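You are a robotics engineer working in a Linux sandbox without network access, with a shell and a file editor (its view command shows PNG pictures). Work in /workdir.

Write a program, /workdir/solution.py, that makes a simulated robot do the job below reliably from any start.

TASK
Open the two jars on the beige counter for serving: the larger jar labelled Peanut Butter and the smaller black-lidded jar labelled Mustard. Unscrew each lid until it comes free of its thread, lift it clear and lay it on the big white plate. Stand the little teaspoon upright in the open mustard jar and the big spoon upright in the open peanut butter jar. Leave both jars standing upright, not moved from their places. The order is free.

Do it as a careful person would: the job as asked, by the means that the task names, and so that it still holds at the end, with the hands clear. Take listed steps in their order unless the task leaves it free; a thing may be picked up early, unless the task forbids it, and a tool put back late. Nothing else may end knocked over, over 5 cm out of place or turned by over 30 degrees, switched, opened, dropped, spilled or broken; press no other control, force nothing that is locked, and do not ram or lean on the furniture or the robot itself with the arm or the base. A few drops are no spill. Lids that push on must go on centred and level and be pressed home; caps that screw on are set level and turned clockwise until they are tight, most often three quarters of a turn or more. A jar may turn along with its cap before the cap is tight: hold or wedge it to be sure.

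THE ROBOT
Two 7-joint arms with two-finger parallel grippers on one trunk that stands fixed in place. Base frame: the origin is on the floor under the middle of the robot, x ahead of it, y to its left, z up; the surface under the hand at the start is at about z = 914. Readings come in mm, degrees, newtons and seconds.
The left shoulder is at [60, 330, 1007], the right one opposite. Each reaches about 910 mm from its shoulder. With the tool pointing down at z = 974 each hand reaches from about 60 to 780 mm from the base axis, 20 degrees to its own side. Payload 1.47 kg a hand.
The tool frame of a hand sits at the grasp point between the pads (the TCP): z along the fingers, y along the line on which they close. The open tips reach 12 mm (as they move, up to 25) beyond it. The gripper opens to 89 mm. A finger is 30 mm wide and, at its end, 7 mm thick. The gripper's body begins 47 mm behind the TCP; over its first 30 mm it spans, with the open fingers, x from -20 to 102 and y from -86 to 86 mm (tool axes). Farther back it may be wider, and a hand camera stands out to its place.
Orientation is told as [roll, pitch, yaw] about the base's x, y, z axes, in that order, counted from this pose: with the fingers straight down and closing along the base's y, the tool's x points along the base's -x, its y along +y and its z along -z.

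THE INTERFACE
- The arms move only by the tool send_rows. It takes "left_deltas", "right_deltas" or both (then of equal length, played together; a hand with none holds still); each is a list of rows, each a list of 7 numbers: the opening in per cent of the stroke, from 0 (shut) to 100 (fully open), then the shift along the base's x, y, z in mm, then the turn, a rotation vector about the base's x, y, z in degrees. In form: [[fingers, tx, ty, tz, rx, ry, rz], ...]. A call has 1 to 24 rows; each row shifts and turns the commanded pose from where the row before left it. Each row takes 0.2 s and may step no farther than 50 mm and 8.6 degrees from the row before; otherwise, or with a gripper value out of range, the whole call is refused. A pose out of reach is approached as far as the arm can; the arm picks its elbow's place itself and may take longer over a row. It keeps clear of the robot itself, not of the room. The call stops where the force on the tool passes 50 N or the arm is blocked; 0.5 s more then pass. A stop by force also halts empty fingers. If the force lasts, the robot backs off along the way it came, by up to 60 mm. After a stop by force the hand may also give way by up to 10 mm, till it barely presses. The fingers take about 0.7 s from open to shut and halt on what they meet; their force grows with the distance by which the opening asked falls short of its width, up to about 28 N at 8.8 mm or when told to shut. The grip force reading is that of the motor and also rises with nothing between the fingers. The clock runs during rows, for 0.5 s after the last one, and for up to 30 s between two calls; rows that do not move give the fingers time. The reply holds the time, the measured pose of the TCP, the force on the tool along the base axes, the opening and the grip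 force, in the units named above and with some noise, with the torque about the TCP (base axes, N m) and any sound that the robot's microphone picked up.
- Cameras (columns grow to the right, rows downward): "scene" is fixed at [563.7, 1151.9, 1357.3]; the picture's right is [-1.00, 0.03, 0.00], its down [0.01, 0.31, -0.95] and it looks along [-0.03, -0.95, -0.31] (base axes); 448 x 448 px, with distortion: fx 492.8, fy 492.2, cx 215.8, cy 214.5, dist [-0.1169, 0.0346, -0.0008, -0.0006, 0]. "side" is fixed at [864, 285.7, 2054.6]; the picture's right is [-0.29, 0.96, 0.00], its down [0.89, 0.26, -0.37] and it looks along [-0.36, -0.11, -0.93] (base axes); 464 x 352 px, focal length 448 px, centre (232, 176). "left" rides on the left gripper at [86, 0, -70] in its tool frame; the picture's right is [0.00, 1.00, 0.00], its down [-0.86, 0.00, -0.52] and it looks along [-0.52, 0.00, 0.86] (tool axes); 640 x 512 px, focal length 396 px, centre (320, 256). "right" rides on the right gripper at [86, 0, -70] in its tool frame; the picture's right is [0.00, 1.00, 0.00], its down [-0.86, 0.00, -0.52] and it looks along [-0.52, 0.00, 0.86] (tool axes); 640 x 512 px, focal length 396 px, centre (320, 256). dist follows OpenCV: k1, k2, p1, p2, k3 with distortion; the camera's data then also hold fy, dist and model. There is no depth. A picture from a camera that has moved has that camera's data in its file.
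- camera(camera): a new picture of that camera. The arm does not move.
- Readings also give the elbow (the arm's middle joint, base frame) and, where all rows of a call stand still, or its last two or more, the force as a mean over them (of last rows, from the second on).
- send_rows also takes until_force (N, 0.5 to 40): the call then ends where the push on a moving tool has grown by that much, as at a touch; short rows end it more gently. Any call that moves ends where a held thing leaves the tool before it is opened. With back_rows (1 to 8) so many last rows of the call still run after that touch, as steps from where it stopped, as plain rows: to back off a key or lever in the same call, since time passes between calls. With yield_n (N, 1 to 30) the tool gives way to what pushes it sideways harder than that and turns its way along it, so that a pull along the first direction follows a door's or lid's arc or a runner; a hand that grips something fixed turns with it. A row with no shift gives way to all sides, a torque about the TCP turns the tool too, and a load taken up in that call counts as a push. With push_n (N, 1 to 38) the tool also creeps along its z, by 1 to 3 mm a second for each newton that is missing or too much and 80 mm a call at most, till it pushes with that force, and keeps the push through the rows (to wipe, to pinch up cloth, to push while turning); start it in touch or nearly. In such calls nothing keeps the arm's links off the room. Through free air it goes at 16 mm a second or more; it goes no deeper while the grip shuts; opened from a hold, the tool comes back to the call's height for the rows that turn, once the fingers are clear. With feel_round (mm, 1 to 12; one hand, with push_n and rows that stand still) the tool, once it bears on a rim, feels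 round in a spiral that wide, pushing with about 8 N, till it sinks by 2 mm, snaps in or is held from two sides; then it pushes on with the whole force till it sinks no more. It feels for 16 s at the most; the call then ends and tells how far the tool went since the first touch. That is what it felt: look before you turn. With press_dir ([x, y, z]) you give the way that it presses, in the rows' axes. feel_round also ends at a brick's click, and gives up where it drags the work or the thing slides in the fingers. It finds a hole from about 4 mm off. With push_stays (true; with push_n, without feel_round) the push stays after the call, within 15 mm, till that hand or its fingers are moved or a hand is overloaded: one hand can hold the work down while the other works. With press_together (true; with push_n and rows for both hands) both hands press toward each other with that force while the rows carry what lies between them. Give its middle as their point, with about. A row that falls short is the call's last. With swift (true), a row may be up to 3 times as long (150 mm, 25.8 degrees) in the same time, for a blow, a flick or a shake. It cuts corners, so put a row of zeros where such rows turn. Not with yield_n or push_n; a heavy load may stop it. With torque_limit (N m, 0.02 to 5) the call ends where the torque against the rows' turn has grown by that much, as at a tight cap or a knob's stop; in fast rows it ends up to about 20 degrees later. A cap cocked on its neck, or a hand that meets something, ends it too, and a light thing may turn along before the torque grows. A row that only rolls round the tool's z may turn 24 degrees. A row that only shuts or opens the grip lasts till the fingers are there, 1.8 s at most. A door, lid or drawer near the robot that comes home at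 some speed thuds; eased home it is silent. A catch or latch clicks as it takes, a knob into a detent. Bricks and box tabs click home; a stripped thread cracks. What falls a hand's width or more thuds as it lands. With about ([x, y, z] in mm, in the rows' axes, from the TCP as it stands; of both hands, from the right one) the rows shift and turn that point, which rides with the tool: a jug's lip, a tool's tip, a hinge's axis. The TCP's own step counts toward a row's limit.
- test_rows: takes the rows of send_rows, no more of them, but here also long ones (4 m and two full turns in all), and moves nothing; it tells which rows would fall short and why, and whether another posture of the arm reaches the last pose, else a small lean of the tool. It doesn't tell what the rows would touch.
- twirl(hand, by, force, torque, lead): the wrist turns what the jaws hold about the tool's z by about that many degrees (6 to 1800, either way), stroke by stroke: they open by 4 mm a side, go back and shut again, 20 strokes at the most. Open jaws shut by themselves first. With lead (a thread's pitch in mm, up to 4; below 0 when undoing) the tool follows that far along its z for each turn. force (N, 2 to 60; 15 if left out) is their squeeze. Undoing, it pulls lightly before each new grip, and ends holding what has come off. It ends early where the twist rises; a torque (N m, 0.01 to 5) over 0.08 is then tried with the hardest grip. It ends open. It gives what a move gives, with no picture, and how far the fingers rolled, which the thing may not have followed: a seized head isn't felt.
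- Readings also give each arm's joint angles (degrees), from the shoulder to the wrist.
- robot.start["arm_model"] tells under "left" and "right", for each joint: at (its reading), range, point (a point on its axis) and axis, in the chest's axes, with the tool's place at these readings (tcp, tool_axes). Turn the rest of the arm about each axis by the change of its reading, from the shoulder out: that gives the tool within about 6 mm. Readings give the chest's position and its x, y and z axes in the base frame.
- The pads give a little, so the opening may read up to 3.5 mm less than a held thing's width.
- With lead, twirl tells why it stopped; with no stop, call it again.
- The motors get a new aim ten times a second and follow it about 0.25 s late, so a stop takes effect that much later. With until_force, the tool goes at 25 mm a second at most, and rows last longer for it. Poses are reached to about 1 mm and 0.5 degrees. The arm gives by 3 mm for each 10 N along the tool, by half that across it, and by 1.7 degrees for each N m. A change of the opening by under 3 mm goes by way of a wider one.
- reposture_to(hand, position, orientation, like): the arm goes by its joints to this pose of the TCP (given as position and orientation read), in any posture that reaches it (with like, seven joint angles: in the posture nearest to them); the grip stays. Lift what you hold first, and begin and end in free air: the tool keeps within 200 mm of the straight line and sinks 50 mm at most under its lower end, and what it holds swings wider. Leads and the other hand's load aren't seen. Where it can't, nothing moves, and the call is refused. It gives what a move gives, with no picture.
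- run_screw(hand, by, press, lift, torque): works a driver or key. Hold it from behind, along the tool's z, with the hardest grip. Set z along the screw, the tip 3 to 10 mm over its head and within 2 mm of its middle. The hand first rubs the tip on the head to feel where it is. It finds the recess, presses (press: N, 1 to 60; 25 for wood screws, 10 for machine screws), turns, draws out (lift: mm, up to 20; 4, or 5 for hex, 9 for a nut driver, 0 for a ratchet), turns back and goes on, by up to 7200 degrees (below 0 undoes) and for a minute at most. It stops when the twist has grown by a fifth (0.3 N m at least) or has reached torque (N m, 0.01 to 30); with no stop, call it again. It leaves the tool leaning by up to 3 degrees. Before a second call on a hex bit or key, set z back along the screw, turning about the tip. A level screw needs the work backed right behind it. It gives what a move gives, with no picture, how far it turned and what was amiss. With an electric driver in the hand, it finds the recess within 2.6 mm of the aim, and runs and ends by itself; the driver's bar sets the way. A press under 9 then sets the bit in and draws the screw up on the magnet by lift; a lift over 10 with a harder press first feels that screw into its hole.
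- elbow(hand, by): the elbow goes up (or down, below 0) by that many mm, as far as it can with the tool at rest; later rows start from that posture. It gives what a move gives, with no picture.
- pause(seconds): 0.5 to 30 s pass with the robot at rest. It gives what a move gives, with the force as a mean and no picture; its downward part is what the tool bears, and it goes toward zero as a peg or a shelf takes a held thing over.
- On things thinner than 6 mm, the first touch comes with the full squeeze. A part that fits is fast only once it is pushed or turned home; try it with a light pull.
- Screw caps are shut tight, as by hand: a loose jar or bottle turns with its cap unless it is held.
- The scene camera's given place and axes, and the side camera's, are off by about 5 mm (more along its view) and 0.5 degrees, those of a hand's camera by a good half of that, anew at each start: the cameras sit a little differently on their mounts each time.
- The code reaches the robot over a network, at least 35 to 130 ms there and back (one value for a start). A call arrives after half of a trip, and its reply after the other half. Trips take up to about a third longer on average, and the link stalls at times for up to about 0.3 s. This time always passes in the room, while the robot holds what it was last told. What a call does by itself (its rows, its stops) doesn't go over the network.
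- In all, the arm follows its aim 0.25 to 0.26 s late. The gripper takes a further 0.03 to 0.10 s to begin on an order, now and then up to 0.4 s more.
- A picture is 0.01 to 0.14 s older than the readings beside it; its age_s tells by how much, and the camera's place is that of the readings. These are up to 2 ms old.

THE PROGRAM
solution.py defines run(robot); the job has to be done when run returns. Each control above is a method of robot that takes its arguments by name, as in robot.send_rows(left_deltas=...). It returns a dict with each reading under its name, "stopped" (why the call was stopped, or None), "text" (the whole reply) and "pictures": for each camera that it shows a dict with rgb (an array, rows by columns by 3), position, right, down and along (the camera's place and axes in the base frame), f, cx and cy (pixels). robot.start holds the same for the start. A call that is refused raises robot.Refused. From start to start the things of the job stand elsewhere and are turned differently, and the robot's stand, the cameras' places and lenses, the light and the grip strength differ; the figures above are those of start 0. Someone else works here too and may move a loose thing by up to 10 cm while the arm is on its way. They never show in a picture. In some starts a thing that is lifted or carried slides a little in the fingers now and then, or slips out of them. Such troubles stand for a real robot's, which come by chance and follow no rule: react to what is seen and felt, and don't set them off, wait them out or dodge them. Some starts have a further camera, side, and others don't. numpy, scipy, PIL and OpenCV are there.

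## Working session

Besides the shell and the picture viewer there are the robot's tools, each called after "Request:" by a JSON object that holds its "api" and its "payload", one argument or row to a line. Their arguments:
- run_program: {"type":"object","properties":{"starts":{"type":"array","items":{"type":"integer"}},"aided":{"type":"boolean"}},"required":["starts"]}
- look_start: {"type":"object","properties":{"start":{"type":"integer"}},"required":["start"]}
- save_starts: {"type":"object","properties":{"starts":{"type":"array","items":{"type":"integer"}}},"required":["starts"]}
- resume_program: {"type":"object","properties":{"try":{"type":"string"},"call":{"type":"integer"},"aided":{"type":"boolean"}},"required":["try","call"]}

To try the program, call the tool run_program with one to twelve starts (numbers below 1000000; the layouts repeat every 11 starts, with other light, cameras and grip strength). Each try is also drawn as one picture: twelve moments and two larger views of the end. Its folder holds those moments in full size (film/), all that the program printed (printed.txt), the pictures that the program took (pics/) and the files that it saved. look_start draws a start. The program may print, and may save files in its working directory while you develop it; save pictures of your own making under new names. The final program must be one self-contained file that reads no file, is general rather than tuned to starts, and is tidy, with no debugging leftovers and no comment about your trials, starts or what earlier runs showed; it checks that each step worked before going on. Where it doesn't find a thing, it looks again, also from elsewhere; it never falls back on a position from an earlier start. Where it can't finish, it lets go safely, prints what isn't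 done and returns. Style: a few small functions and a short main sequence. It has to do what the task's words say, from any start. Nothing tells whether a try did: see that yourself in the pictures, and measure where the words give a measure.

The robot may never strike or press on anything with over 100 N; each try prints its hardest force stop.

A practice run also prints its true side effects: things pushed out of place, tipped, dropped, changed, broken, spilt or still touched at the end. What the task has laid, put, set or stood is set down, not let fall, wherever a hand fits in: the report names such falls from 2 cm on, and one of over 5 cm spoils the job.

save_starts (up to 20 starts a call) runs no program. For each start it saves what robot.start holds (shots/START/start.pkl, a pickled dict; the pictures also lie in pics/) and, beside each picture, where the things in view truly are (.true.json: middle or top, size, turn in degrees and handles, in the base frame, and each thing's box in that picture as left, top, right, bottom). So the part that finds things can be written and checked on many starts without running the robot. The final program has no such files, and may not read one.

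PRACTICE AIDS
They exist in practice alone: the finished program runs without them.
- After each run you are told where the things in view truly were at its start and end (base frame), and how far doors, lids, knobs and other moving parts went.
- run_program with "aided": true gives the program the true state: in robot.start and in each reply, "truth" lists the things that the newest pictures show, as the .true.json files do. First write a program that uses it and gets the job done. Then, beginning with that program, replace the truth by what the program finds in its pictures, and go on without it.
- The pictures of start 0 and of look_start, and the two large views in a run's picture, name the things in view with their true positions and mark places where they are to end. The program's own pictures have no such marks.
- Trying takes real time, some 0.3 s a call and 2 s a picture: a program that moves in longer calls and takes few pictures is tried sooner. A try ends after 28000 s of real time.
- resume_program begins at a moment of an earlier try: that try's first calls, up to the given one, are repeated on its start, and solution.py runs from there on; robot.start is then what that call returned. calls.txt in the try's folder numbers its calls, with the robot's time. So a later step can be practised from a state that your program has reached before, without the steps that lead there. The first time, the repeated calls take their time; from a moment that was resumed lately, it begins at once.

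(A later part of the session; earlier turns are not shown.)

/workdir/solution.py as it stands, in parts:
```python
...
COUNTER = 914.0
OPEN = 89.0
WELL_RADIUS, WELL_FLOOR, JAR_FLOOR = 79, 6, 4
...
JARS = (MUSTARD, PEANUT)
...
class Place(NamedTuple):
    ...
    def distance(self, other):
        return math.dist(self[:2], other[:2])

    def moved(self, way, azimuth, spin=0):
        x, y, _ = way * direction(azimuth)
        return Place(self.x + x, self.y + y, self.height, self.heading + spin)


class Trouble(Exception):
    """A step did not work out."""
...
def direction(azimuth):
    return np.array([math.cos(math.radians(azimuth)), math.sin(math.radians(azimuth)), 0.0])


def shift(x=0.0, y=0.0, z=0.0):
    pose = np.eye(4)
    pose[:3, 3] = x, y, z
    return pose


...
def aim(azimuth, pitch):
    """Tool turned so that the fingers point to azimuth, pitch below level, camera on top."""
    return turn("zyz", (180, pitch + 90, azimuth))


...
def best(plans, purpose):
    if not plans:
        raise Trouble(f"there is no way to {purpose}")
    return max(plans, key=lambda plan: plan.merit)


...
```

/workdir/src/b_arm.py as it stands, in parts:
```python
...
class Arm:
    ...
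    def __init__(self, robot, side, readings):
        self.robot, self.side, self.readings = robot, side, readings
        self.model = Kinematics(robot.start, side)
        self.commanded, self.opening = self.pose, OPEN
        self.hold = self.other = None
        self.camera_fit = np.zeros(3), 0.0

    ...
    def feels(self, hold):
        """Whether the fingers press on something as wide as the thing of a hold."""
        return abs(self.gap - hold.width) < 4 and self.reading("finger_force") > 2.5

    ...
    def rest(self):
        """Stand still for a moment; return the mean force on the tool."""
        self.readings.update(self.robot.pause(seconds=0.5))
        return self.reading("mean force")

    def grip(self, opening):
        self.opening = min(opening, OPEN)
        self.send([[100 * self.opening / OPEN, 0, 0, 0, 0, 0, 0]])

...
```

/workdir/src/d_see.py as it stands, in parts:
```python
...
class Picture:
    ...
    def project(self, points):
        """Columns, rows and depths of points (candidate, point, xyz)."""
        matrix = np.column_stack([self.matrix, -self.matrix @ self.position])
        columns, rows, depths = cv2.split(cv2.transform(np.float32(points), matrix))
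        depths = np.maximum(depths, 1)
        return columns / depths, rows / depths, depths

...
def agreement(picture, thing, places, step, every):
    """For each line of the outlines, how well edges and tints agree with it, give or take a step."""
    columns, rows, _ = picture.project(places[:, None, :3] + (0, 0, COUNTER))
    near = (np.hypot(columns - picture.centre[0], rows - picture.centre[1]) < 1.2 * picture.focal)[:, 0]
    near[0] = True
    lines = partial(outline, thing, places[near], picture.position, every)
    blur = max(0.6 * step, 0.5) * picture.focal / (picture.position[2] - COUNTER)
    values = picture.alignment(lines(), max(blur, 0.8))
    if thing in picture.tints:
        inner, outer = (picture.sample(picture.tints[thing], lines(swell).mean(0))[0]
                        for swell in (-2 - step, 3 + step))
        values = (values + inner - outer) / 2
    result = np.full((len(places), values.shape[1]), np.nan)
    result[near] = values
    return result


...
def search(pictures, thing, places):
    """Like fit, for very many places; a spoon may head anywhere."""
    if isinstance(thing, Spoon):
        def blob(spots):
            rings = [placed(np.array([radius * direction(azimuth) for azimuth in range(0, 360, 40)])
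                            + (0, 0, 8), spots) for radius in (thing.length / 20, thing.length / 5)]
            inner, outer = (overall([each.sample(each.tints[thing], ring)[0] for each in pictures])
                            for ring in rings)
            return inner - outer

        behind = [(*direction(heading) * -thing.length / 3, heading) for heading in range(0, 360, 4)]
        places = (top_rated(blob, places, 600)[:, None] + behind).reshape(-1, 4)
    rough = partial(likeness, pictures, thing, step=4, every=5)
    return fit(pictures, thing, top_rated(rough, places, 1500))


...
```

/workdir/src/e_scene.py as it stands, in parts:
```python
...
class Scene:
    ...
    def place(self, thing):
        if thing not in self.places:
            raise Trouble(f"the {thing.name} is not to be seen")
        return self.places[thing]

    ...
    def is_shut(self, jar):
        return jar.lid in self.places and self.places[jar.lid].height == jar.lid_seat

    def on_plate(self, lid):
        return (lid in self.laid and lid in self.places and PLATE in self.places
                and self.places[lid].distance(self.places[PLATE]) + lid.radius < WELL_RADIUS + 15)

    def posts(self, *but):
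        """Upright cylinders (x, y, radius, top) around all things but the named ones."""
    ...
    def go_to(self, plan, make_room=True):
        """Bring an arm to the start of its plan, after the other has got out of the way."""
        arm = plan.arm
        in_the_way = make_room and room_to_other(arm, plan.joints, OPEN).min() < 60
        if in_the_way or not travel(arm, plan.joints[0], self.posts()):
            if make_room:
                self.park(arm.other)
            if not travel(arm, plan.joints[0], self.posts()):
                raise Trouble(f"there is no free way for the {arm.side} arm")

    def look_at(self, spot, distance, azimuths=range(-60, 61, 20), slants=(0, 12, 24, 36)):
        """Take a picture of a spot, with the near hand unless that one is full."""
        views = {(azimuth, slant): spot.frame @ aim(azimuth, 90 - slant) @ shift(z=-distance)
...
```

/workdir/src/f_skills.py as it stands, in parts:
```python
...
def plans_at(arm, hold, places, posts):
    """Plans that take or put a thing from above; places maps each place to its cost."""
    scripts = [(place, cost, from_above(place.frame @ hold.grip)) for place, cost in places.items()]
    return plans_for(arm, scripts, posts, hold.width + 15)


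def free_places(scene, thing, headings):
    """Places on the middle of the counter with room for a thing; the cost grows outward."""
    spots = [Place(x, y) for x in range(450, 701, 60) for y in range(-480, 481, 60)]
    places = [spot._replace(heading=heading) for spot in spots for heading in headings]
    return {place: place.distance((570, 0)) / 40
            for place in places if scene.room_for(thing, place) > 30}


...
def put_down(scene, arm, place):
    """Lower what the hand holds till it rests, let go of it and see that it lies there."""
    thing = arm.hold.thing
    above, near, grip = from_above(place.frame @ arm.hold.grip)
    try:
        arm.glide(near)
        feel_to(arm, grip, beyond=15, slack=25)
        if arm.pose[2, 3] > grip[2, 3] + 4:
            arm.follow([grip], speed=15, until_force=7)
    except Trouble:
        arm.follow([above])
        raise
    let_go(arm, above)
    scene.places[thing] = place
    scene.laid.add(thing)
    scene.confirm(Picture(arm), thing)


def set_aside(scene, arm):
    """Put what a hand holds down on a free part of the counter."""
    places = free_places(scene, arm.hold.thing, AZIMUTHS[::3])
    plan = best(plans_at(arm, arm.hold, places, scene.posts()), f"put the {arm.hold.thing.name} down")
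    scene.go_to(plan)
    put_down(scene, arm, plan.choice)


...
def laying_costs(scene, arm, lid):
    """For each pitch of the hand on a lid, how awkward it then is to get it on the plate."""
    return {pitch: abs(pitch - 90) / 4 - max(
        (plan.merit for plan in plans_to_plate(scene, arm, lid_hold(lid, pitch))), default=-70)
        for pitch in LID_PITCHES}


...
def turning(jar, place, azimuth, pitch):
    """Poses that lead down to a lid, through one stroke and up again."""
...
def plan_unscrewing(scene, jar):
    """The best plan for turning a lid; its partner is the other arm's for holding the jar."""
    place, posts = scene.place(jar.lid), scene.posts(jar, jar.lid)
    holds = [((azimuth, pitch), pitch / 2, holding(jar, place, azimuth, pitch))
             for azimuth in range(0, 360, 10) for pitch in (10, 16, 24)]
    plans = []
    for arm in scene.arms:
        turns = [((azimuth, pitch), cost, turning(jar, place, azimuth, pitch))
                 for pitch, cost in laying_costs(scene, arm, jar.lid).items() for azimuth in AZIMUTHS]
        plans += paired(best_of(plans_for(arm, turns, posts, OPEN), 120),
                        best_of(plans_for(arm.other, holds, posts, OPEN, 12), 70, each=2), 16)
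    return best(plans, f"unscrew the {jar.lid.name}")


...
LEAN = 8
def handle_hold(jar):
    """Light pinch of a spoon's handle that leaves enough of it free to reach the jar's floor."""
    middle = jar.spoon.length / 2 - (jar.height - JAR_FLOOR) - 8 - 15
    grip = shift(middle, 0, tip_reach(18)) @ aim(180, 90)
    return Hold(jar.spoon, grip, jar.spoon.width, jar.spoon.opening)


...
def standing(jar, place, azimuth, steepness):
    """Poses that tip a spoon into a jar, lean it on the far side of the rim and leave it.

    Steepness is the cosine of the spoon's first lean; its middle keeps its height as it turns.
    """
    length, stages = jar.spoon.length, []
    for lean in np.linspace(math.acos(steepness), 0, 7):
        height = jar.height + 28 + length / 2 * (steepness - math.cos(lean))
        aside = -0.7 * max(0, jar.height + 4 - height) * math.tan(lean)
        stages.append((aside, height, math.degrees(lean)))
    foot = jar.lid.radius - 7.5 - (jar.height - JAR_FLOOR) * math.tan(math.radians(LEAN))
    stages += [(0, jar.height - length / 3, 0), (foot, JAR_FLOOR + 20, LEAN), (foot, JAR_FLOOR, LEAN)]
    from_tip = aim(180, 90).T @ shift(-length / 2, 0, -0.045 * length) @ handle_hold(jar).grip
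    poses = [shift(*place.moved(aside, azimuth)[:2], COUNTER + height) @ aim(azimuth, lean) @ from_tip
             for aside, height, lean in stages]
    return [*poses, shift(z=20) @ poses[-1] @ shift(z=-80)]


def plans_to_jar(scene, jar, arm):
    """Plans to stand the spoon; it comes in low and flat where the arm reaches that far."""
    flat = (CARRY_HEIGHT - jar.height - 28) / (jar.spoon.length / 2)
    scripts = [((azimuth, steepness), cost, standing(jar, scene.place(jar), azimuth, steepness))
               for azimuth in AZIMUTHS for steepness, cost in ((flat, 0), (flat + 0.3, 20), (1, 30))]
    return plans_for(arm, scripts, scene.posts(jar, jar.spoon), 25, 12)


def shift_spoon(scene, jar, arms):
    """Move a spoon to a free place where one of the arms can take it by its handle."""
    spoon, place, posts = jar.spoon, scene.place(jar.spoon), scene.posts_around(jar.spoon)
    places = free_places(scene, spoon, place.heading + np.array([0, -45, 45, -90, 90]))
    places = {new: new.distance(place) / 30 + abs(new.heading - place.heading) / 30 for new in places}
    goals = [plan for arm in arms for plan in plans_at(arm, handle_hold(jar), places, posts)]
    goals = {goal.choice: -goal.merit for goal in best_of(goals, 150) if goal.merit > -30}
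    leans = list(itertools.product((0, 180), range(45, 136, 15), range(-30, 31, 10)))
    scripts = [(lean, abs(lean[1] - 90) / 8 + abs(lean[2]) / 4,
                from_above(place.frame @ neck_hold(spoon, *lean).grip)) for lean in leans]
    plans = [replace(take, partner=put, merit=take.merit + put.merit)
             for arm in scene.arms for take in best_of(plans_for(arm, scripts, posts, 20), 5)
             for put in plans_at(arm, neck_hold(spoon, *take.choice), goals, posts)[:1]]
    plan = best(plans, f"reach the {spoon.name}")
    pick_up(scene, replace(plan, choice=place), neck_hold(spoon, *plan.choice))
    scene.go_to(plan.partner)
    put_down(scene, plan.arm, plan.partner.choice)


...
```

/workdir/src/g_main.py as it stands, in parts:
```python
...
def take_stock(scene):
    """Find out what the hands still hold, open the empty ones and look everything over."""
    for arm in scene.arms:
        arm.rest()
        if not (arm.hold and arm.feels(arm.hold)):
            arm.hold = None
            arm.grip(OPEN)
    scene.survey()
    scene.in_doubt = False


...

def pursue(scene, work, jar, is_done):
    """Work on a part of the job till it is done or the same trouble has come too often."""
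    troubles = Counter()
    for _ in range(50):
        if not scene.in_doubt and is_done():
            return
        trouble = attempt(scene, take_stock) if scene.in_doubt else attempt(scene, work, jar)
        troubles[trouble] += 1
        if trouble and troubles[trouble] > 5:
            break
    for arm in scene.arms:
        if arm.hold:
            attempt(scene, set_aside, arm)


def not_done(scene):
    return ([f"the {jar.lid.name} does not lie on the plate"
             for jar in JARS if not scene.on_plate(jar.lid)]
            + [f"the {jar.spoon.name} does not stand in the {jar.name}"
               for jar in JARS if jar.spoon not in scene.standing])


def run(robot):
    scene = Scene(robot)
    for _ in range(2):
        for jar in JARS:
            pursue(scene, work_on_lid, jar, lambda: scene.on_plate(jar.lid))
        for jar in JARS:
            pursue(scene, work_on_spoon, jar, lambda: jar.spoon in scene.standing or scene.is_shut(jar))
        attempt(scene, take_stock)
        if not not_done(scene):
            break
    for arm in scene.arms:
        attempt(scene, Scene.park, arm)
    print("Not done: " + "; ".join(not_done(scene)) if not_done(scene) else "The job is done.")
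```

```bash
cd /workdir && python - <<'EOF'
def edit(path, *pairs):
    s=open(path).read()
    for a,b in pairs:
        assert s.count(a)==1,(path,a,s.count(a))
        s=s.replace(a,b)
    open(path,'w').write(s)

edit('src/d_see.py',
('''    """For each line of the outlines, how well edges and tints agree with it, give or take a step."""
    columns, rows, _ = picture.project(places[:, None, :3] + (0, 0, COUNTER))
    near = (np.hypot(columns - picture.centre[0], rows - picture.centre[1]) < 1.2 * picture.focal)[:, 0]
    near[0] = True
''','''    """How well edges and tints agree with each line of the outlines, give or take a step."""
    columns, rows, _ = picture.project(places[:, None, :3] + (0, 0, COUNTER))
    off_centre = np.hypot(columns - picture.centre[0], rows - picture.centre[1])[:, 0]
    near = off_centre <= max(1.2 * picture.focal, off_centre.min())
'''),
('''        behind = [(*direction(heading) * -thing.length / 3, heading) for heading in range(0, 360, 4)]
''','''        behind = [(*direction(angle) * -thing.length / 3, angle) for angle in range(0, 360, 4)]
'''),
('''    """Like fit, for very many places; a spoon may head anywhere."""''','''    """Like fit, for very many places; a spoon is sought by its bowl and may head anywhere."""'''))

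edit('src/f_skills.py',
('''    places = free_places(scene, arm.hold.thing, AZIMUTHS[::3])
    plan = best(plans_at(arm, arm.hold, places, scene.posts()), f"put the {arm.hold.thing.name} down")
''','''    thing = arm.hold.thing
    places = free_places(scene, thing, AZIMUTHS[::3])
    plan = best(plans_at(arm, arm.hold, places, scene.posts()), f"put the {thing.name} down")
'''),
('''        turns = [((azimuth, pitch), cost, turning(jar, place, azimuth, pitch))
                 for pitch, cost in laying_costs(scene, arm, jar.lid).items() for azimuth in AZIMUTHS]
''','''        turns = [((azimuth, pitch), cost, turning(jar, place, azimuth, pitch))
                 for pitch, cost in laying_costs(scene, arm, jar.lid).items()
                 for azimuth in AZIMUTHS]
'''),
('''    stages += [(0, jar.height - length / 3, 0), (foot, JAR_FLOOR + 20, LEAN), (foot, JAR_FLOOR, LEAN)]
    from_tip = aim(180, 90).T @ shift(-length / 2, 0, -0.045 * length) @ handle_hold(jar).grip
    poses = [shift(*place.moved(aside, azimuth)[:2], COUNTER + height) @ aim(azimuth, lean) @ from_tip
             for aside, height, lean in stages]
''','''    stages += [(0, jar.height - length / 3, 0), (foot, JAR_FLOOR + 20, LEAN),
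               (foot, JAR_FLOOR, LEAN)]
    from_tip = aim(180, 90).T @ shift(-length / 2, 0, -0.045 * length) @ handle_hold(jar).grip
    poses = [shift(z=height) @ place.moved(aside, azimuth).frame @ aim(azimuth, lean) @ from_tip
             for aside, height, lean in stages]
'''),
('''    scripts = [((azimuth, steepness), cost, standing(jar, scene.place(jar), azimuth, steepness))
               for azimuth in AZIMUTHS for steepness, cost in ((flat, 0), (flat + 0.3, 20), (1, 30))]
''','''    costs = {flat: 0, flat + 0.3: 20, 1: 30}
    scripts = [((azimuth, steepness), cost, standing(jar, scene.place(jar), azimuth, steepness))
               for azimuth in AZIMUTHS for steepness, cost in costs.items()]
'''),
('''    places = {new: new.distance(place) / 30 + abs(new.heading - place.heading) / 30 for new in places}
''','''    places = {new: (new.distance(place) + abs(new.heading - place.heading)) / 30 for new in places}
'''))

edit('src/e_scene.py',
('''                raise Trouble(f"there is no free way for the {arm.side} arm")
''','''                raise Trouble(f"there is no free way for the {arm.side} arm")
        if not arm.hold and arm.opening < OPEN:
            arm.grip(OPEN)
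'''),
('''        """Bring an arm to the start of its plan, after the other has got out of the way."""''',
 '''        """Get the other arm out of the way, go to the start of a plan and open an empty hand."""'''))

edit('src/b_arm.py',
('self.commanded, self.opening = self.pose, OPEN','self.commanded, self.opening = self.pose, min(self.gap, OPEN)'))

edit('src/g_main.py',
('''    """Find out what the hands still hold, open the empty ones and look everything over."""
    for arm in scene.arms:
        arm.rest()
        if not (arm.hold and arm.feels(arm.hold)):
            arm.hold = None
            arm.grip(OPEN)
''','''    """Find out what the hands still hold and look everything over."""
    for arm in scene.arms:
        arm.rest()
        if arm.hold and not arm.feels(arm.hold):
            arm.grip(arm.gap + 14)
            arm.hold = None
'''),
('''def pursue(scene, work, jar, is_done):''','''def pursue(scene, work, is_done, jar):'''),
('is_done():','is_done(scene, jar):'),
('''def not_done(scene):
    return ([f"the {jar.lid.name} does not lie on the plate"
             for jar in JARS if not scene.on_plate(jar.lid)]
            + [f"the {jar.spoon.name} does not stand in the {jar.name}"
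               for jar in JARS if jar.spoon not in scene.standing])
''','''def lid_is_done(scene, jar):
    return scene.on_plate(jar.lid)


def spoon_is_done(scene, jar):
    return jar.spoon in scene.standing


def not_done(scene):
    return ([f"the {jar.lid.name} does not lie on the plate"
             for jar in JARS if not lid_is_done(scene, jar)]
            + [f"the {jar.spoon.name} does not stand in the {jar.name}"
               for jar in JARS if not spoon_is_done(scene, jar)])
'''),
('''            pursue(scene, work_on_lid, jar, lambda: scene.on_plate(jar.lid))
        for jar in JARS:
            pursue(scene, work_on_spoon, jar, lambda: jar.spoon in scene.standing or scene.is_shut(jar))
''','''            pursue(scene, work_on_lid, lid_is_done, jar)
        for jar in JARS:
            if not scene.is_shut(jar):
                pursue(scene, work_on_spoon, spoon_is_done, jar)
'''))
EOF
awk 'length>100{print FILENAME": "FNR": "length}' src/*.py; dev/build.sh g; python - <<'EOF'
import ast,re,collections
src=open('/workdir/solution.py').read(); t=ast.parse(src)
names=collections.Counter(re.findall(r'[A-Za-z_]\w*',src))
for n in ast.walk(t):
    if isinstance(n,(ast.FunctionDef,ast.ClassDef)) and names[n.name]<2: print('unused def',n.name)
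    if isinstance(n,(ast.Import,ast.ImportFrom)):
        for a in n.names:
            if names[a.asname or a.name]<2: print('unused import',a.name)
    if isinstance(n,ast.Name) and isinstance(n.ctx,ast.Store) and names[n.id]<2: print('unused name',n.id)
EOF
grep -n "self.laid\|scene.laid" solution.py; export OMP_NUM_THREADS=1 OPENBLAS_NUM_THREADS=1; cd dev; (python fake.py 2 & python fake.py 7; wait)
```

```text
unused def run
870:        self.laid, self.standing = set(), set()
885:        return (lid in self.laid and lid in self.places and PLATE in self.places
1032:    scene.laid.discard(thing)
1050:    scene.laid.add(thing)
seed 2 lids [True, True] spoons 2 time 246 calls 145 cpu 30 armroom 15 limit 18  high 154 aside 0 shift 0 {}
seed 7 lids [True, True] spoons 2 time 271 calls 156 cpu 48 armroom 16 limit 32  high 156 aside 0 shift 0 {}
```

Request:
{"api": "run_program", "payload": {
  "starts": [100,101,102,103,104,105,106,107,108,109,110]
}}

```text
start 100: the program ran to its end; ended at 536 s after 277 calls; force stops 0; side effects: none; picture: runs/040_start100/film.png
truly, at the start (base frame, mm): peanut butter jar middle [651.0, 298.0, 969.0], turned 156.0 degrees; dinner plate middle [689.0, 30.0, 926.0], turned -110.0 degrees; mustard jar middle [423.0, -221.0, 957.0], turned 6.0 degrees; teaspoon middle [565.0, -275.0, 921.0], turned 46.0 degrees; spoon middle [801.0, 497.0, 923.0], turned -90.0 degrees; lid middle [423.0, -221.0, 997.0], turned 6.0 degrees
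truly, at the end (base frame, mm): peanut butter jar middle [651.0, 297.0, 969.0], turned 157.0 degrees; dinner plate middle [689.0, 30.0, 926.0], turned -110.0 degrees; mustard jar middle [422.0, -220.0, 957.0], turned 7.0 degrees; teaspoon middle [426.0, -236.0, 987.0], turned 120.0 degrees; spoon middle [658.0, 324.0, 1011.0], turned -103.0 degrees
Trouble: the left hand did not get through: stopped in row 7 (left hand): the held thing left the tool; the commanded pose is now the measured one
The job is done.

start 101: the program ran to its end; ended at 448 s after 218 calls; force stops 0; side effects: none; picture: runs/040_start101/film.png
truly, at the start (base frame, mm): peanut butter jar middle [351.0, -162.0, 969.0], turned 34.0 degrees; dinner plate middle [751.0, 63.0, 926.0], turned 77.0 degrees; mustard jar middle [392.0, -295.0, 957.0], turned 21.0 degrees; teaspoon middle [630.0, -485.0, 921.0], turned 171.0 degrees; spoon middle [536.0, 195.0, 923.0], turned 104.0 degrees; lid middle [351.0, -162.0, 1017.0], turned 34.0 degrees; lid middle [392.0, -295.0, 997.0], turned 21.0 degrees
truly, at the end (base frame, mm): peanut butter jar middle [351.0, -161.0, 969.0], turned 34.0 degrees; dinner plate middle [751.0, 63.0, 926.0], turned 77.0 degrees; mustard jar middle [396.0, -293.0, 957.0], turned 20.0 degrees; teaspoon middle [391.0, -279.0, 986.0], turned -78.0 degrees; spoon middle [329.0, -179.0, 1011.0], turned 48.0 degrees
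The job is done.

start 102: the program ran to its end; ended at 627 s after 322 calls; force stops 0; side effects: none; picture: runs/040_start102/film.png
truly, at the start (base frame, mm): peanut butter jar middle [547.0, 302.0, 969.0], turned -29.0 degrees; dinner plate middle [797.0, 179.0, 926.0], turned 81.0 degrees; mustard jar middle [642.0, -176.0, 957.0], turned -12.0 degrees; teaspoon middle [419.0, -318.0, 921.0], turned 35.0 degrees; spoon middle [517.0, 549.0, 923.0], turned 10.0 degrees; lid middle [547.0, 302.0, 1017.0], turned -29.0 degrees; lid middle [642.0, -176.0, 997.0], turned -12.0 degrees
truly, at the end (base frame, mm): peanut butter jar middle [548.0, 301.0, 969.0], turned -29.0 degrees; dinner plate middle [797.0, 179.0, 926.0], turned 81.0 degrees; mustard jar middle [641.0, -175.0, 957.0], turned -12.0 degrees; teaspoon middle [645.0, -183.0, 982.0], turned 147.0 degrees; spoon middle [548.0, 331.0, 1011.0], turned -88.0 degrees
truly, parts that move: towel drawer slides from 0 (shut) to 380 (open) mm: 0 at the start, 0 to 0 on the way, 0 at the end; utensil drawer slides from 0 (shut) to 380 (open) mm: 0 at the start, 0 to 0 on the way, 0 at the end
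Trouble: the right hand met something on its way
Trouble: the right hand did not get through: stopped in row 7 (right hand): the held thing left the tool; the commanded pose is now the measured one
The job is done.

start 103: the program ran to its end; ended at 419 s after 226 calls; force stops 0; side effects: none; picture: runs/040_start103/film.png
truly, at the start (base frame, mm): peanut butter jar middle [564.0, 266.0, 969.0], turned -27.0 degrees; dinner plate middle [879.0, 240.0, 926.0], turned 161.0 degrees; mustard jar middle [533.0, 101.0, 957.0], turned -16.0 degrees; teaspoon middle [573.0, -97.0, 921.0], turned 12.0 degrees; spoon middle [521.0, 456.0, 923.0], turned -90.0 degrees; lid middle [533.0, 101.0, 997.0], turned -16.0 degrees; lid middle [564.0, 266.0, 1017.0], turned -27.0 degrees
truly, at the end (base frame, mm): peanut butter jar middle [569.0, 259.0, 969.0], turned -5.0 degrees; dinner plate middle [879.0, 240.0, 926.0], turned 161.0 degrees; mustard jar middle [534.0, 101.0, 957.0], turned -15.0 degrees; teaspoon middle [545.0, 113.0, 987.0], turned -138.0 degrees; spoon middle [583.0, 234.0, 1011.0], turned 107.0 degrees
The job is done.

start 104: the program ran to its end; ended at 686 s after 337 calls; force stops 0; side effects: none; picture: runs/040_start104/film.png
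truly, at the start (base frame, mm): peanut butter jar middle [531.0, 279.0, 969.0], turned 26.0 degrees; dinner plate middle [629.0, 58.0, 926.0], turned 178.0 degrees; mustard jar middle [455.0, -295.0, 957.0], turned -136.0 degrees; teaspoon middle [618.0, -211.0, 921.0], turned 37.0 degrees; spoon middle [772.0, 266.0, 923.0], turned -168.0 degrees; lid middle [531.0, 279.0, 1017.0], turned 26.0 degrees; lid middle [455.0, -295.0, 997.0], turned -136.0 degrees
truly, at the end (base frame, mm): peanut butter jar middle [532.0, 280.0, 969.0], turned 26.0 degrees; dinner plate middle [629.0, 58.0, 926.0], turned 178.0 degrees; mustard jar middle [455.0, -294.0, 957.0], turned -136.0 degrees; teaspoon middle [456.0, -280.0, 985.0], turned -88.0 degrees; spoon middle [538.0, 308.0, 1011.0], turned -109.0 degrees
Trouble: the right hand met something on its way
Trouble: the right hand did not get through: stopped in row 7 (right hand): the held thing left the tool; the commanded pose is now the measured one
The job is done.

start 105: the program ran to its end; ended at 440 s after 219 calls; force stops 0; side effects: none; picture: runs/040_start105/film.png
truly, at the start (base frame, mm): peanut butter jar middle [511.0, 193.0, 969.0], turned -5.0 degrees; dinner plate middle [728.0, 90.0, 926.0], turned 173.0 degrees; mustard jar middle [452.0, -124.0, 957.0], turned -133.0 degrees; teaspoon middle [708.0, -306.0, 921.0], turned 76.0 degrees; spoon middle [555.0, 311.0, 923.0], turned -18.0 degrees; lid middle [452.0, -124.0, 997.0], turned -133.0 degrees; lid middle [511.0, 193.0, 1017.0], turned -5.0 degrees
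truly, at the end (base frame, mm): peanut butter jar middle [512.0, 194.0, 969.0], turned -4.0 degrees; dinner plate middle [728.0, 90.0, 926.0], turned 173.0 degrees; mustard jar middle [451.0, -123.0, 957.0], turned -133.0 degrees; teaspoon middle [461.0, -134.0, 986.0], turned 112.0 degrees; spoon middle [527.0, 218.0, 1011.0], turned -127.0 degrees
The job is done.

start 106: the program ran to its end; ended at 473 s after 236 calls; force stops 0; side effects: none; picture: runs/040_start106/film.png
truly, at the start (base frame, mm): peanut butter jar middle [399.0, 120.0, 969.0], turned 19.0 degrees; dinner plate middle [759.0, 125.0, 926.0], turned 85.0 degrees; mustard jar middle [385.0, -58.0, 957.0], turned 2.0 degrees; teaspoon middle [572.0, -247.0, 921.0], turned -25.0 degrees; spoon middle [788.0, 434.0, 923.0], turned 14.0 degrees; lid middle [399.0, 120.0, 1017.0], turned 19.0 degrees; lid middle [385.0, -58.0, 997.0], turned 2.0 degrees
truly, at the end (base frame, mm): peanut butter jar middle [400.0, 121.0, 969.0], turned 19.0 degrees; dinner plate middle [759.0, 125.0, 926.0], turned 85.0 degrees; mustard jar middle [384.0, -58.0, 957.0], turned 3.0 degrees; teaspoon middle [377.0, -47.0, 985.0], turned -62.0 degrees; spoon middle [380.0, 100.0, 1011.0], turned 50.0 degrees
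truly, parts that move: utensil drawer slides from 0 (shut) to 380 (open) mm: 0 at the start, 0 to 0 on the way, 0 at the end; towel drawer slides from 0 (shut) to 380 (open) mm: 0 at the start, 0 to 0 on the way, 0 at the end; cutlery drawer slides from 0 (shut) to 380 (open) mm: 0 at the start, 0 to 0 on the way, 0 at the end
The job is done.

start 107: the program ran to its end; ended at 530 s after 281 calls; force stops 0; side effects: none; picture: runs/040_start107/film.png
truly, at the start (base frame, mm): peanut butter jar middle [601.0, -205.0, 969.0], turned -135.0 degrees; dinner plate middle [681.0, 91.0, 926.0], turned 8.0 degrees; mustard jar middle [473.0, -172.0, 957.0], turned -168.0 degrees; teaspoon middle [446.0, -499.0, 921.0], turned 150.0 degrees; spoon middle [611.0, 340.0, 923.0], turned -25.0 degrees; lid middle [473.0, -172.0, 997.0], turned -168.0 degrees; lid middle [601.0, -205.0, 1017.0], turned -135.0 degrees
truly, at the end (base frame, mm): peanut butter jar middle [599.0, -205.0, 969.0], turned -135.0 degrees; dinner plate middle [682.0, 90.0, 926.0], turned 8.0 degrees; mustard jar middle [474.0, -175.0, 957.0], turned -169.0 degrees; teaspoon middle [484.0, -188.0, 987.0], turned 111.0 degrees; spoon middle [600.0, -176.0, 1011.0], turned -87.0 degrees
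truly, parts that move: cutlery drawer slides from 0 (shut) to 380 (open) mm: 0 at the start, 0 to 0 on the way, 0 at the end; utensil drawer slides from 0 (shut) to 380 (open) mm: 0 at the start, 0 to 0 on the way, 0 at the end; towel drawer slides from 0 (shut) to 380 (open) mm: 0 at the start, 0 to 0 on the way, 0 at the end
Trouble: the right arm was stopped: stopped (right hand): the held thing left the tool; the commanded pose is now the measured one
The job is done.

start 108: the program ran to its end; ended at 830 s after 403 calls; force stops 0; side effects: none; picture: runs/040_start108/film.png
truly, at the start (base frame, mm): peanut butter jar middle [377.0, 4.0, 969.0], turned 139.0 degrees; dinner plate middle [822.0, 30.0, 926.0], turned -90.0 degrees; mustard jar middle [585.0, -318.0, 957.0], turned 150.0 degrees; teaspoon middle [685.0, -426.0, 921.0], turned 16.0 degrees; spoon middle [522.0, 292.0, 923.0], turned -129.0 degrees; lid middle [377.0, 4.0, 1017.0], turned 139.0 degrees
truly, at the end (base frame, mm): peanut butter jar middle [377.0, 7.0, 969.0], turned 140.0 degrees; dinner plate middle [822.0, 29.0, 926.0], turned -90.0 degrees; mustard jar middle [582.0, -315.0, 957.0], turned 150.0 degrees; teaspoon middle [593.0, -313.0, 984.0], turned -168.0 degrees; spoon middle [362.0, -17.0, 1012.0], turned 62.0 degrees
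truly, parts that move: utensil drawer slides from 0 (shut) to 380 (open) mm: 0 at the start, 0 to 0 on the way, 0 at the end; towel drawer slides from 0 (shut) to 380 (open) mm: 0 at the start, 0 to 0 on the way, 0 at the end; cutlery drawer slides from 0 (shut) to 380 (open) mm: 0 at the start, 0 to 0 on the way, 0 at the end
Trouble: the right hand met something on its way
Trouble: the right hand has no proper hold of the teaspoon
Trouble: the right hand did not get through: stopped in row 7 (right hand): the held thing left the tool; the commanded pose is now the measured one
Trouble: the teaspoon does not stand in the mustard jar
The job is done.

start 109: the program ran to its end; ended at 476 s after 239 calls; force stops 0; side effects: none; picture: runs/040_start109/film.png
truly, at the start (base frame, mm): peanut butter jar middle [486.0, 204.0, 969.0], turned -17.0 degrees; dinner plate middle [807.0, -20.0, 926.0], turned -90.0 degrees; mustard jar middle [367.0, -151.0, 957.0], turned -129.0 degrees; teaspoon middle [732.0, -381.0, 921.0], turned 168.0 degrees; spoon middle [640.0, 327.0, 923.0], turned 54.0 degrees; lid middle [367.0, -151.0, 997.0], turned -129.0 degrees; lid middle [486.0, 204.0, 1017.0], turned -17.0 degrees
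truly, at the end (base frame, mm): peanut butter jar middle [487.0, 204.0, 969.0], turned -17.0 degrees; dinner plate middle [808.0, -21.0, 926.0], turned -90.0 degrees; mustard jar middle [369.0, -148.0, 957.0], turned -126.0 degrees; teaspoon middle [375.0, -163.0, 986.0], turned 100.0 degrees; spoon middle [479.0, 177.0, 1011.0], turned 76.0 degrees
The job is done.

start 110: the program ran to its end; ended at 509 s after 257 calls; force stops 0; side effects: none; picture: runs/040_start110/film.png
truly, at the start (base frame, mm): peanut butter jar middle [521.0, 149.0, 969.0], turned -130.0 degrees; dinner plate middle [736.0, 91.0, 926.0], turned 0.0 degrees; mustard jar middle [407.0, -148.0, 957.0], turned 129.0 degrees; teaspoon middle [487.0, -46.0, 921.0], turned 21.0 degrees; spoon middle [629.0, 481.0, 923.0], turned 67.0 degrees; lid middle [407.0, -148.0, 997.0], turned 129.0 degrees; lid middle [521.0, 149.0, 1017.0], turned -130.0 degrees; salt shaker middle [682.0, -200.0, 958.0], turned -90.0 degrees
truly, at the end (base frame, mm): peanut butter jar middle [520.0, 146.0, 969.0], turned -131.0 degrees; dinner plate middle [736.0, 90.0, 926.0], turned 0.0 degrees; mustard jar middle [406.0, -146.0, 957.0], turned 130.0 degrees; teaspoon middle [413.0, -149.0, 981.0], turned 170.0 degrees; spoon middle [511.0, 120.0, 1011.0], turned 85.0 degrees
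Trouble: the left hand has no proper hold of the big spoon
The job is done.
```

```bash
cd /workdir; cmp solution.py runs/040_start100/solution.py && cp solution.py bak/solution_040.py && cp -r src bak/src_040; ls runs/040_start103 runs/040_start103/film; ls runs/040_start103/pics | head -70 | tr '\n' ' '; python - <<'EOF'
import cv2,numpy as np
ims=[]
for s in range(100,111):
    im=cv2.imread(f'/workdir/runs/040_start{s}/film.png')[600:1000,120:520]
    im=cv2.resize(im,None,fx=1.2,fy=1.2,interpolation=cv2.INTER_CUBIC); cv2.putText(im,str(s),(5,25),0,.9,(0,0,255),2); ims.append(im)
ims.append(ims[0]*0)
cv2.imwrite('/tmp/m.png',np.vstack([np.hstack(ims[i:i+4]) for i in (0,4,8)]))
EOF
```

```text
runs/040_start103:
calls.txt
film
film.png
pics
printed.txt
solution.py

runs/040_start103/film:
00_0s.png
01_19s.png
02_73s.png
03_92s.png
04_116s.png
05_139s.png
06_174s.png
07_204s.png
08_254s.png
09_300s.png
10_376s.png
11_419s.png
000_left.json 000_left.png 000_right.json 000_right.png 000_scene.json 000_scene.png 000_side.json 000_side.png 008_left.json 008_left.png 013_right.json 013_right.png 017_left.json 017_left.png 020_right.json 020_right.png 024_right.json 024_right.png 027_right.json 027_right.png 034_left.json 034_left.png 040_left.json 040_left.png 087_left.json 087_left.png 095_left.json 095_left.png 103_left.json 103_left.png 109_left.json 109_left.png 169_left.json 169_left.png 177_left.json 177_left.png 180_left.json 180_left.png 183_left.json 183_left.png 206_left.json 206_left.png 210_left.json 210_left.png 213_left.json 213_left.png 236_left.json 236_left.png 243_left.json 243_left.png 246_right.json 246_right.png 249_left.json 249_left.png 252_right.json 252_right.png 255_right.json 255_right.png 259_right.json 259_right.png 
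```

View /tmp/m.png

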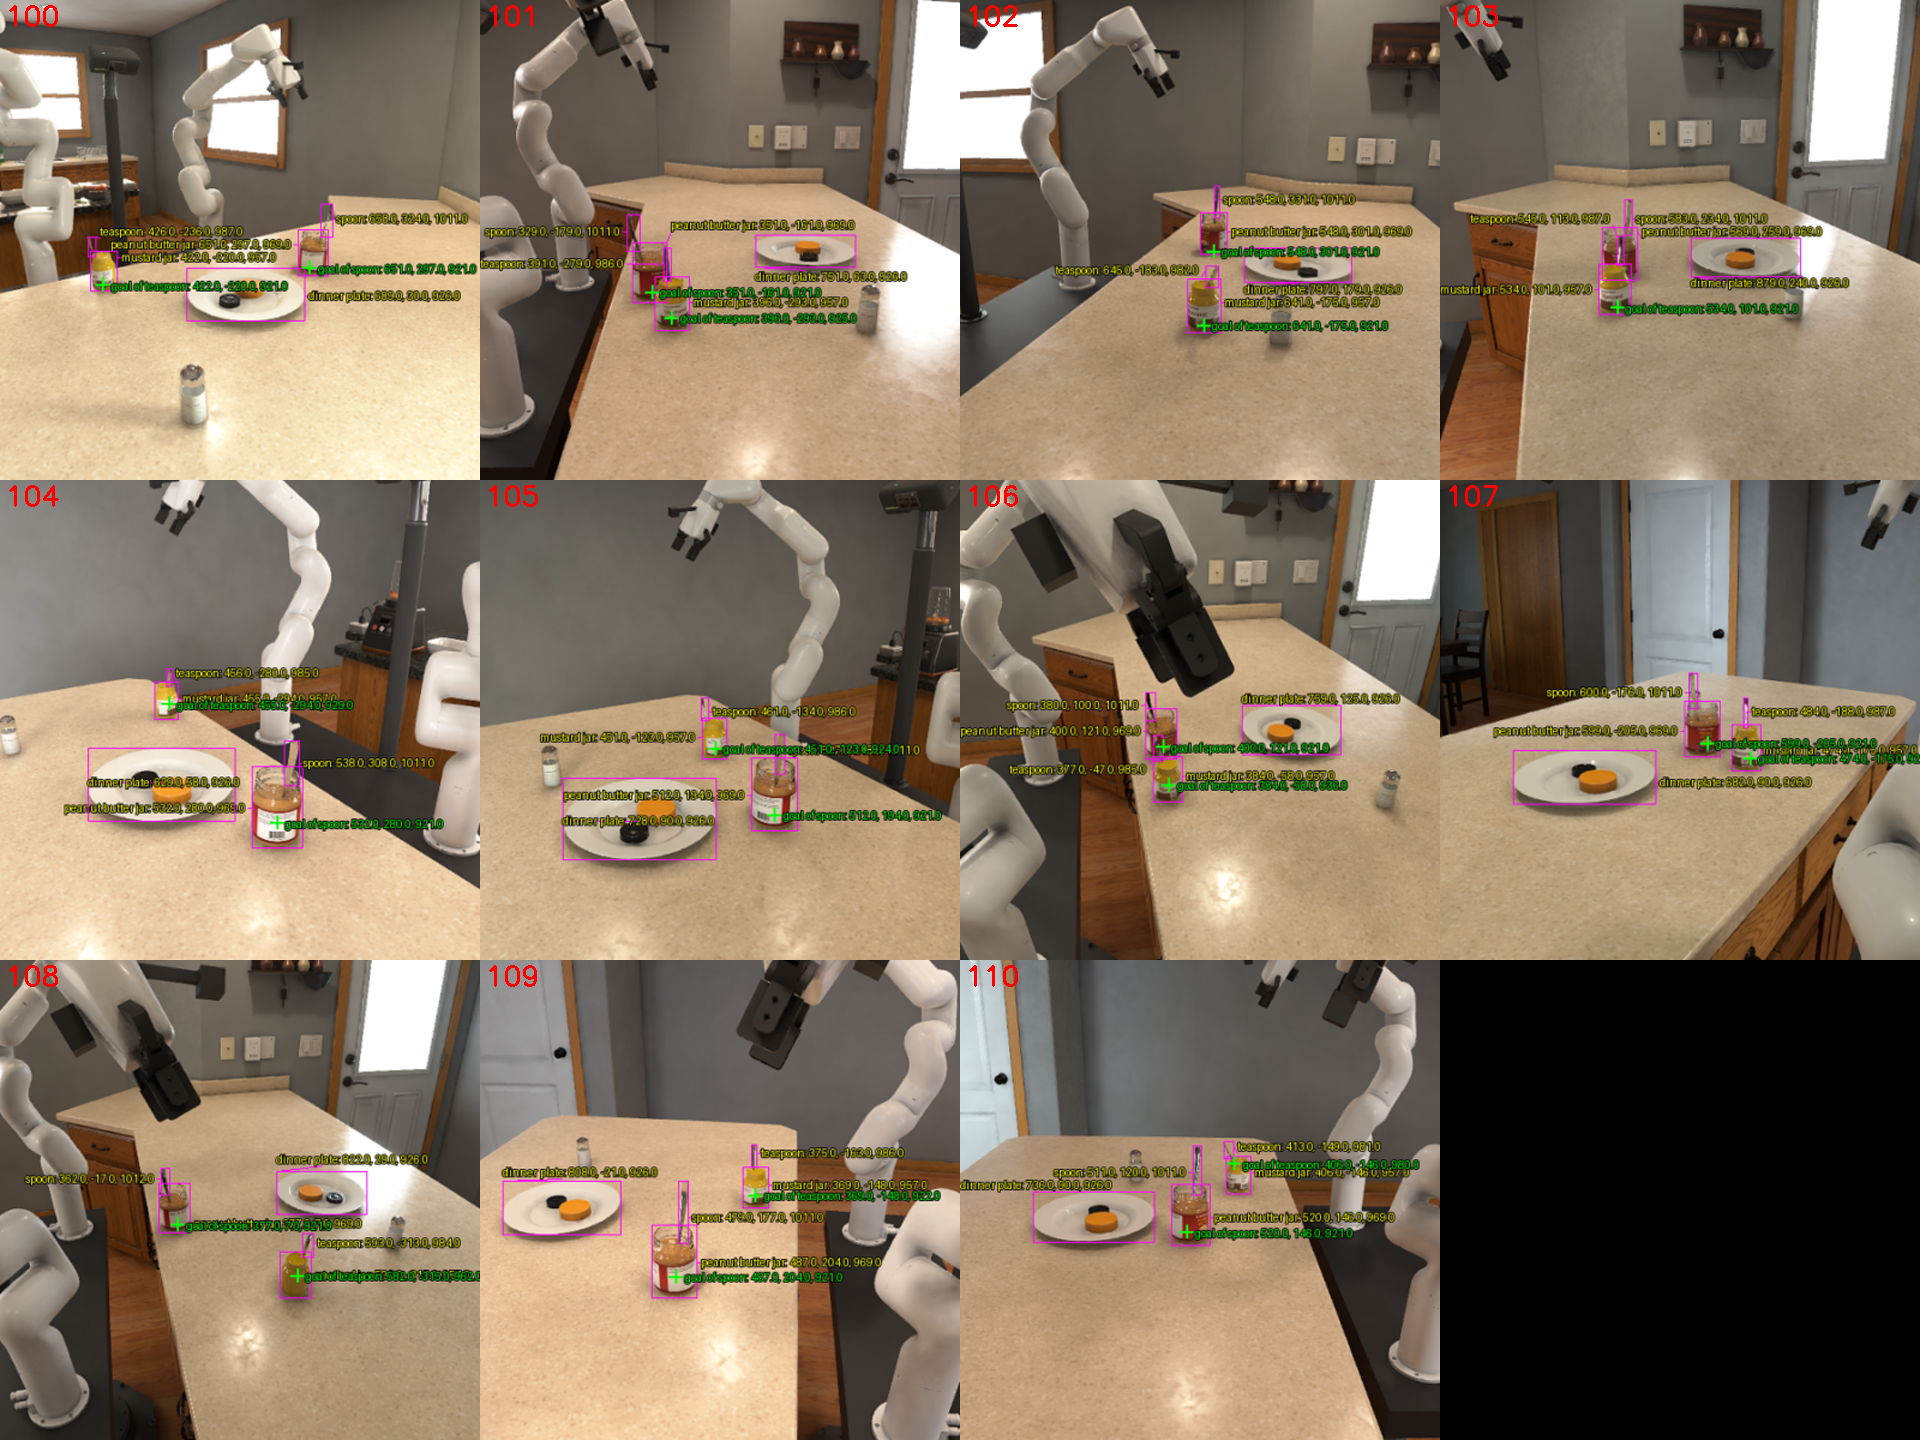

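```bash
cd /workdir; sed -n 95,185p runs/040_start103/calls.txt | awk '{printf "%s:%s:%s  ",$1,$2,substr($4,1,4)}'; echo; python - <<'EOF'
import cv2,numpy as np
d='/workdir/runs/040_start103/'
a=[cv2.imread(d+'pics/'+n+'.png') for n in('103_left','109_left','169_left')]
b=[cv2.resize(cv2.imread(d+'film/'+n+'.png'),(640,640),interpolation=cv2.INTER_CUBIC) for n in('06_174s','07_204s','08_254s')]
cv2.imwrite('/tmp/m.png',np.vstack([np.hstack(a),np.hstack(b)]))
EOF
```

```text
95:184.2:send  96:185.2:send  97:187.6:send  98:189.1:send  99:192.1:send  100:193.4:send  101:194.2:send  102:195.2:send  103:197.6:send  104:199.1:send  105:202.1:send  106:203.3:send  107:204.1:send  108:205.5:send  109:207.9:send  110:209.6:send  111:212.6:send  112:213.8:send  113:214.6:send  114:215.6:send  115:217.9:send  116:219.7:send  117:222.7:send  118:224.2:send  119:225.0:send  120:226.0:send  121:228.4:send  122:229.9:send  123:233.0:send  124:234.3:send  125:235.1:send  126:237.0:send  127:239.4:send  128:241.1:send  129:244.1:send  130:245.7:send  131:247.2:send  132:248.4:send  133:249.4:send  134:251.4:send  135:252.2:send  136:253.9:repo  137:255.4:repo  138:257.2:repo  139:260.2:repo  140:261.2:paus  141:261.3:came  142:262.9:send  143:265.5:send  144:266.5:send  145:268.2:send  146:269.6:send  147:270.6:paus  148:270.7:came  149:273.4:repo  150:274.5:paus  151:274.6:came  152:281.0:repo  153:282.1:paus  154:282.1:came  155:283.9:send  156:285.2:send  157:286.3:paus  158:287.1:send  159:289.8:send  160:290.8:send  161:292.3:send  162:294.2:send  163:300.0:repo  164:300.8:send  165:301.9:paus  166:307.3:send  167:312.3:send  168:314.2:send  169:315.2:send  170:316.2:send  171:318.0:send  172:319.2:send  173:320.3:paus  174:320.4:came  175:323.1:repo  176:325.1:repo  177:326.2:paus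  178:326.2:came  179:330.5:repo  180:331.6:paus  181:331.6:came  182:334.0:send  183:335.4:send  184:336.4:paus  185:337.2:send  
```

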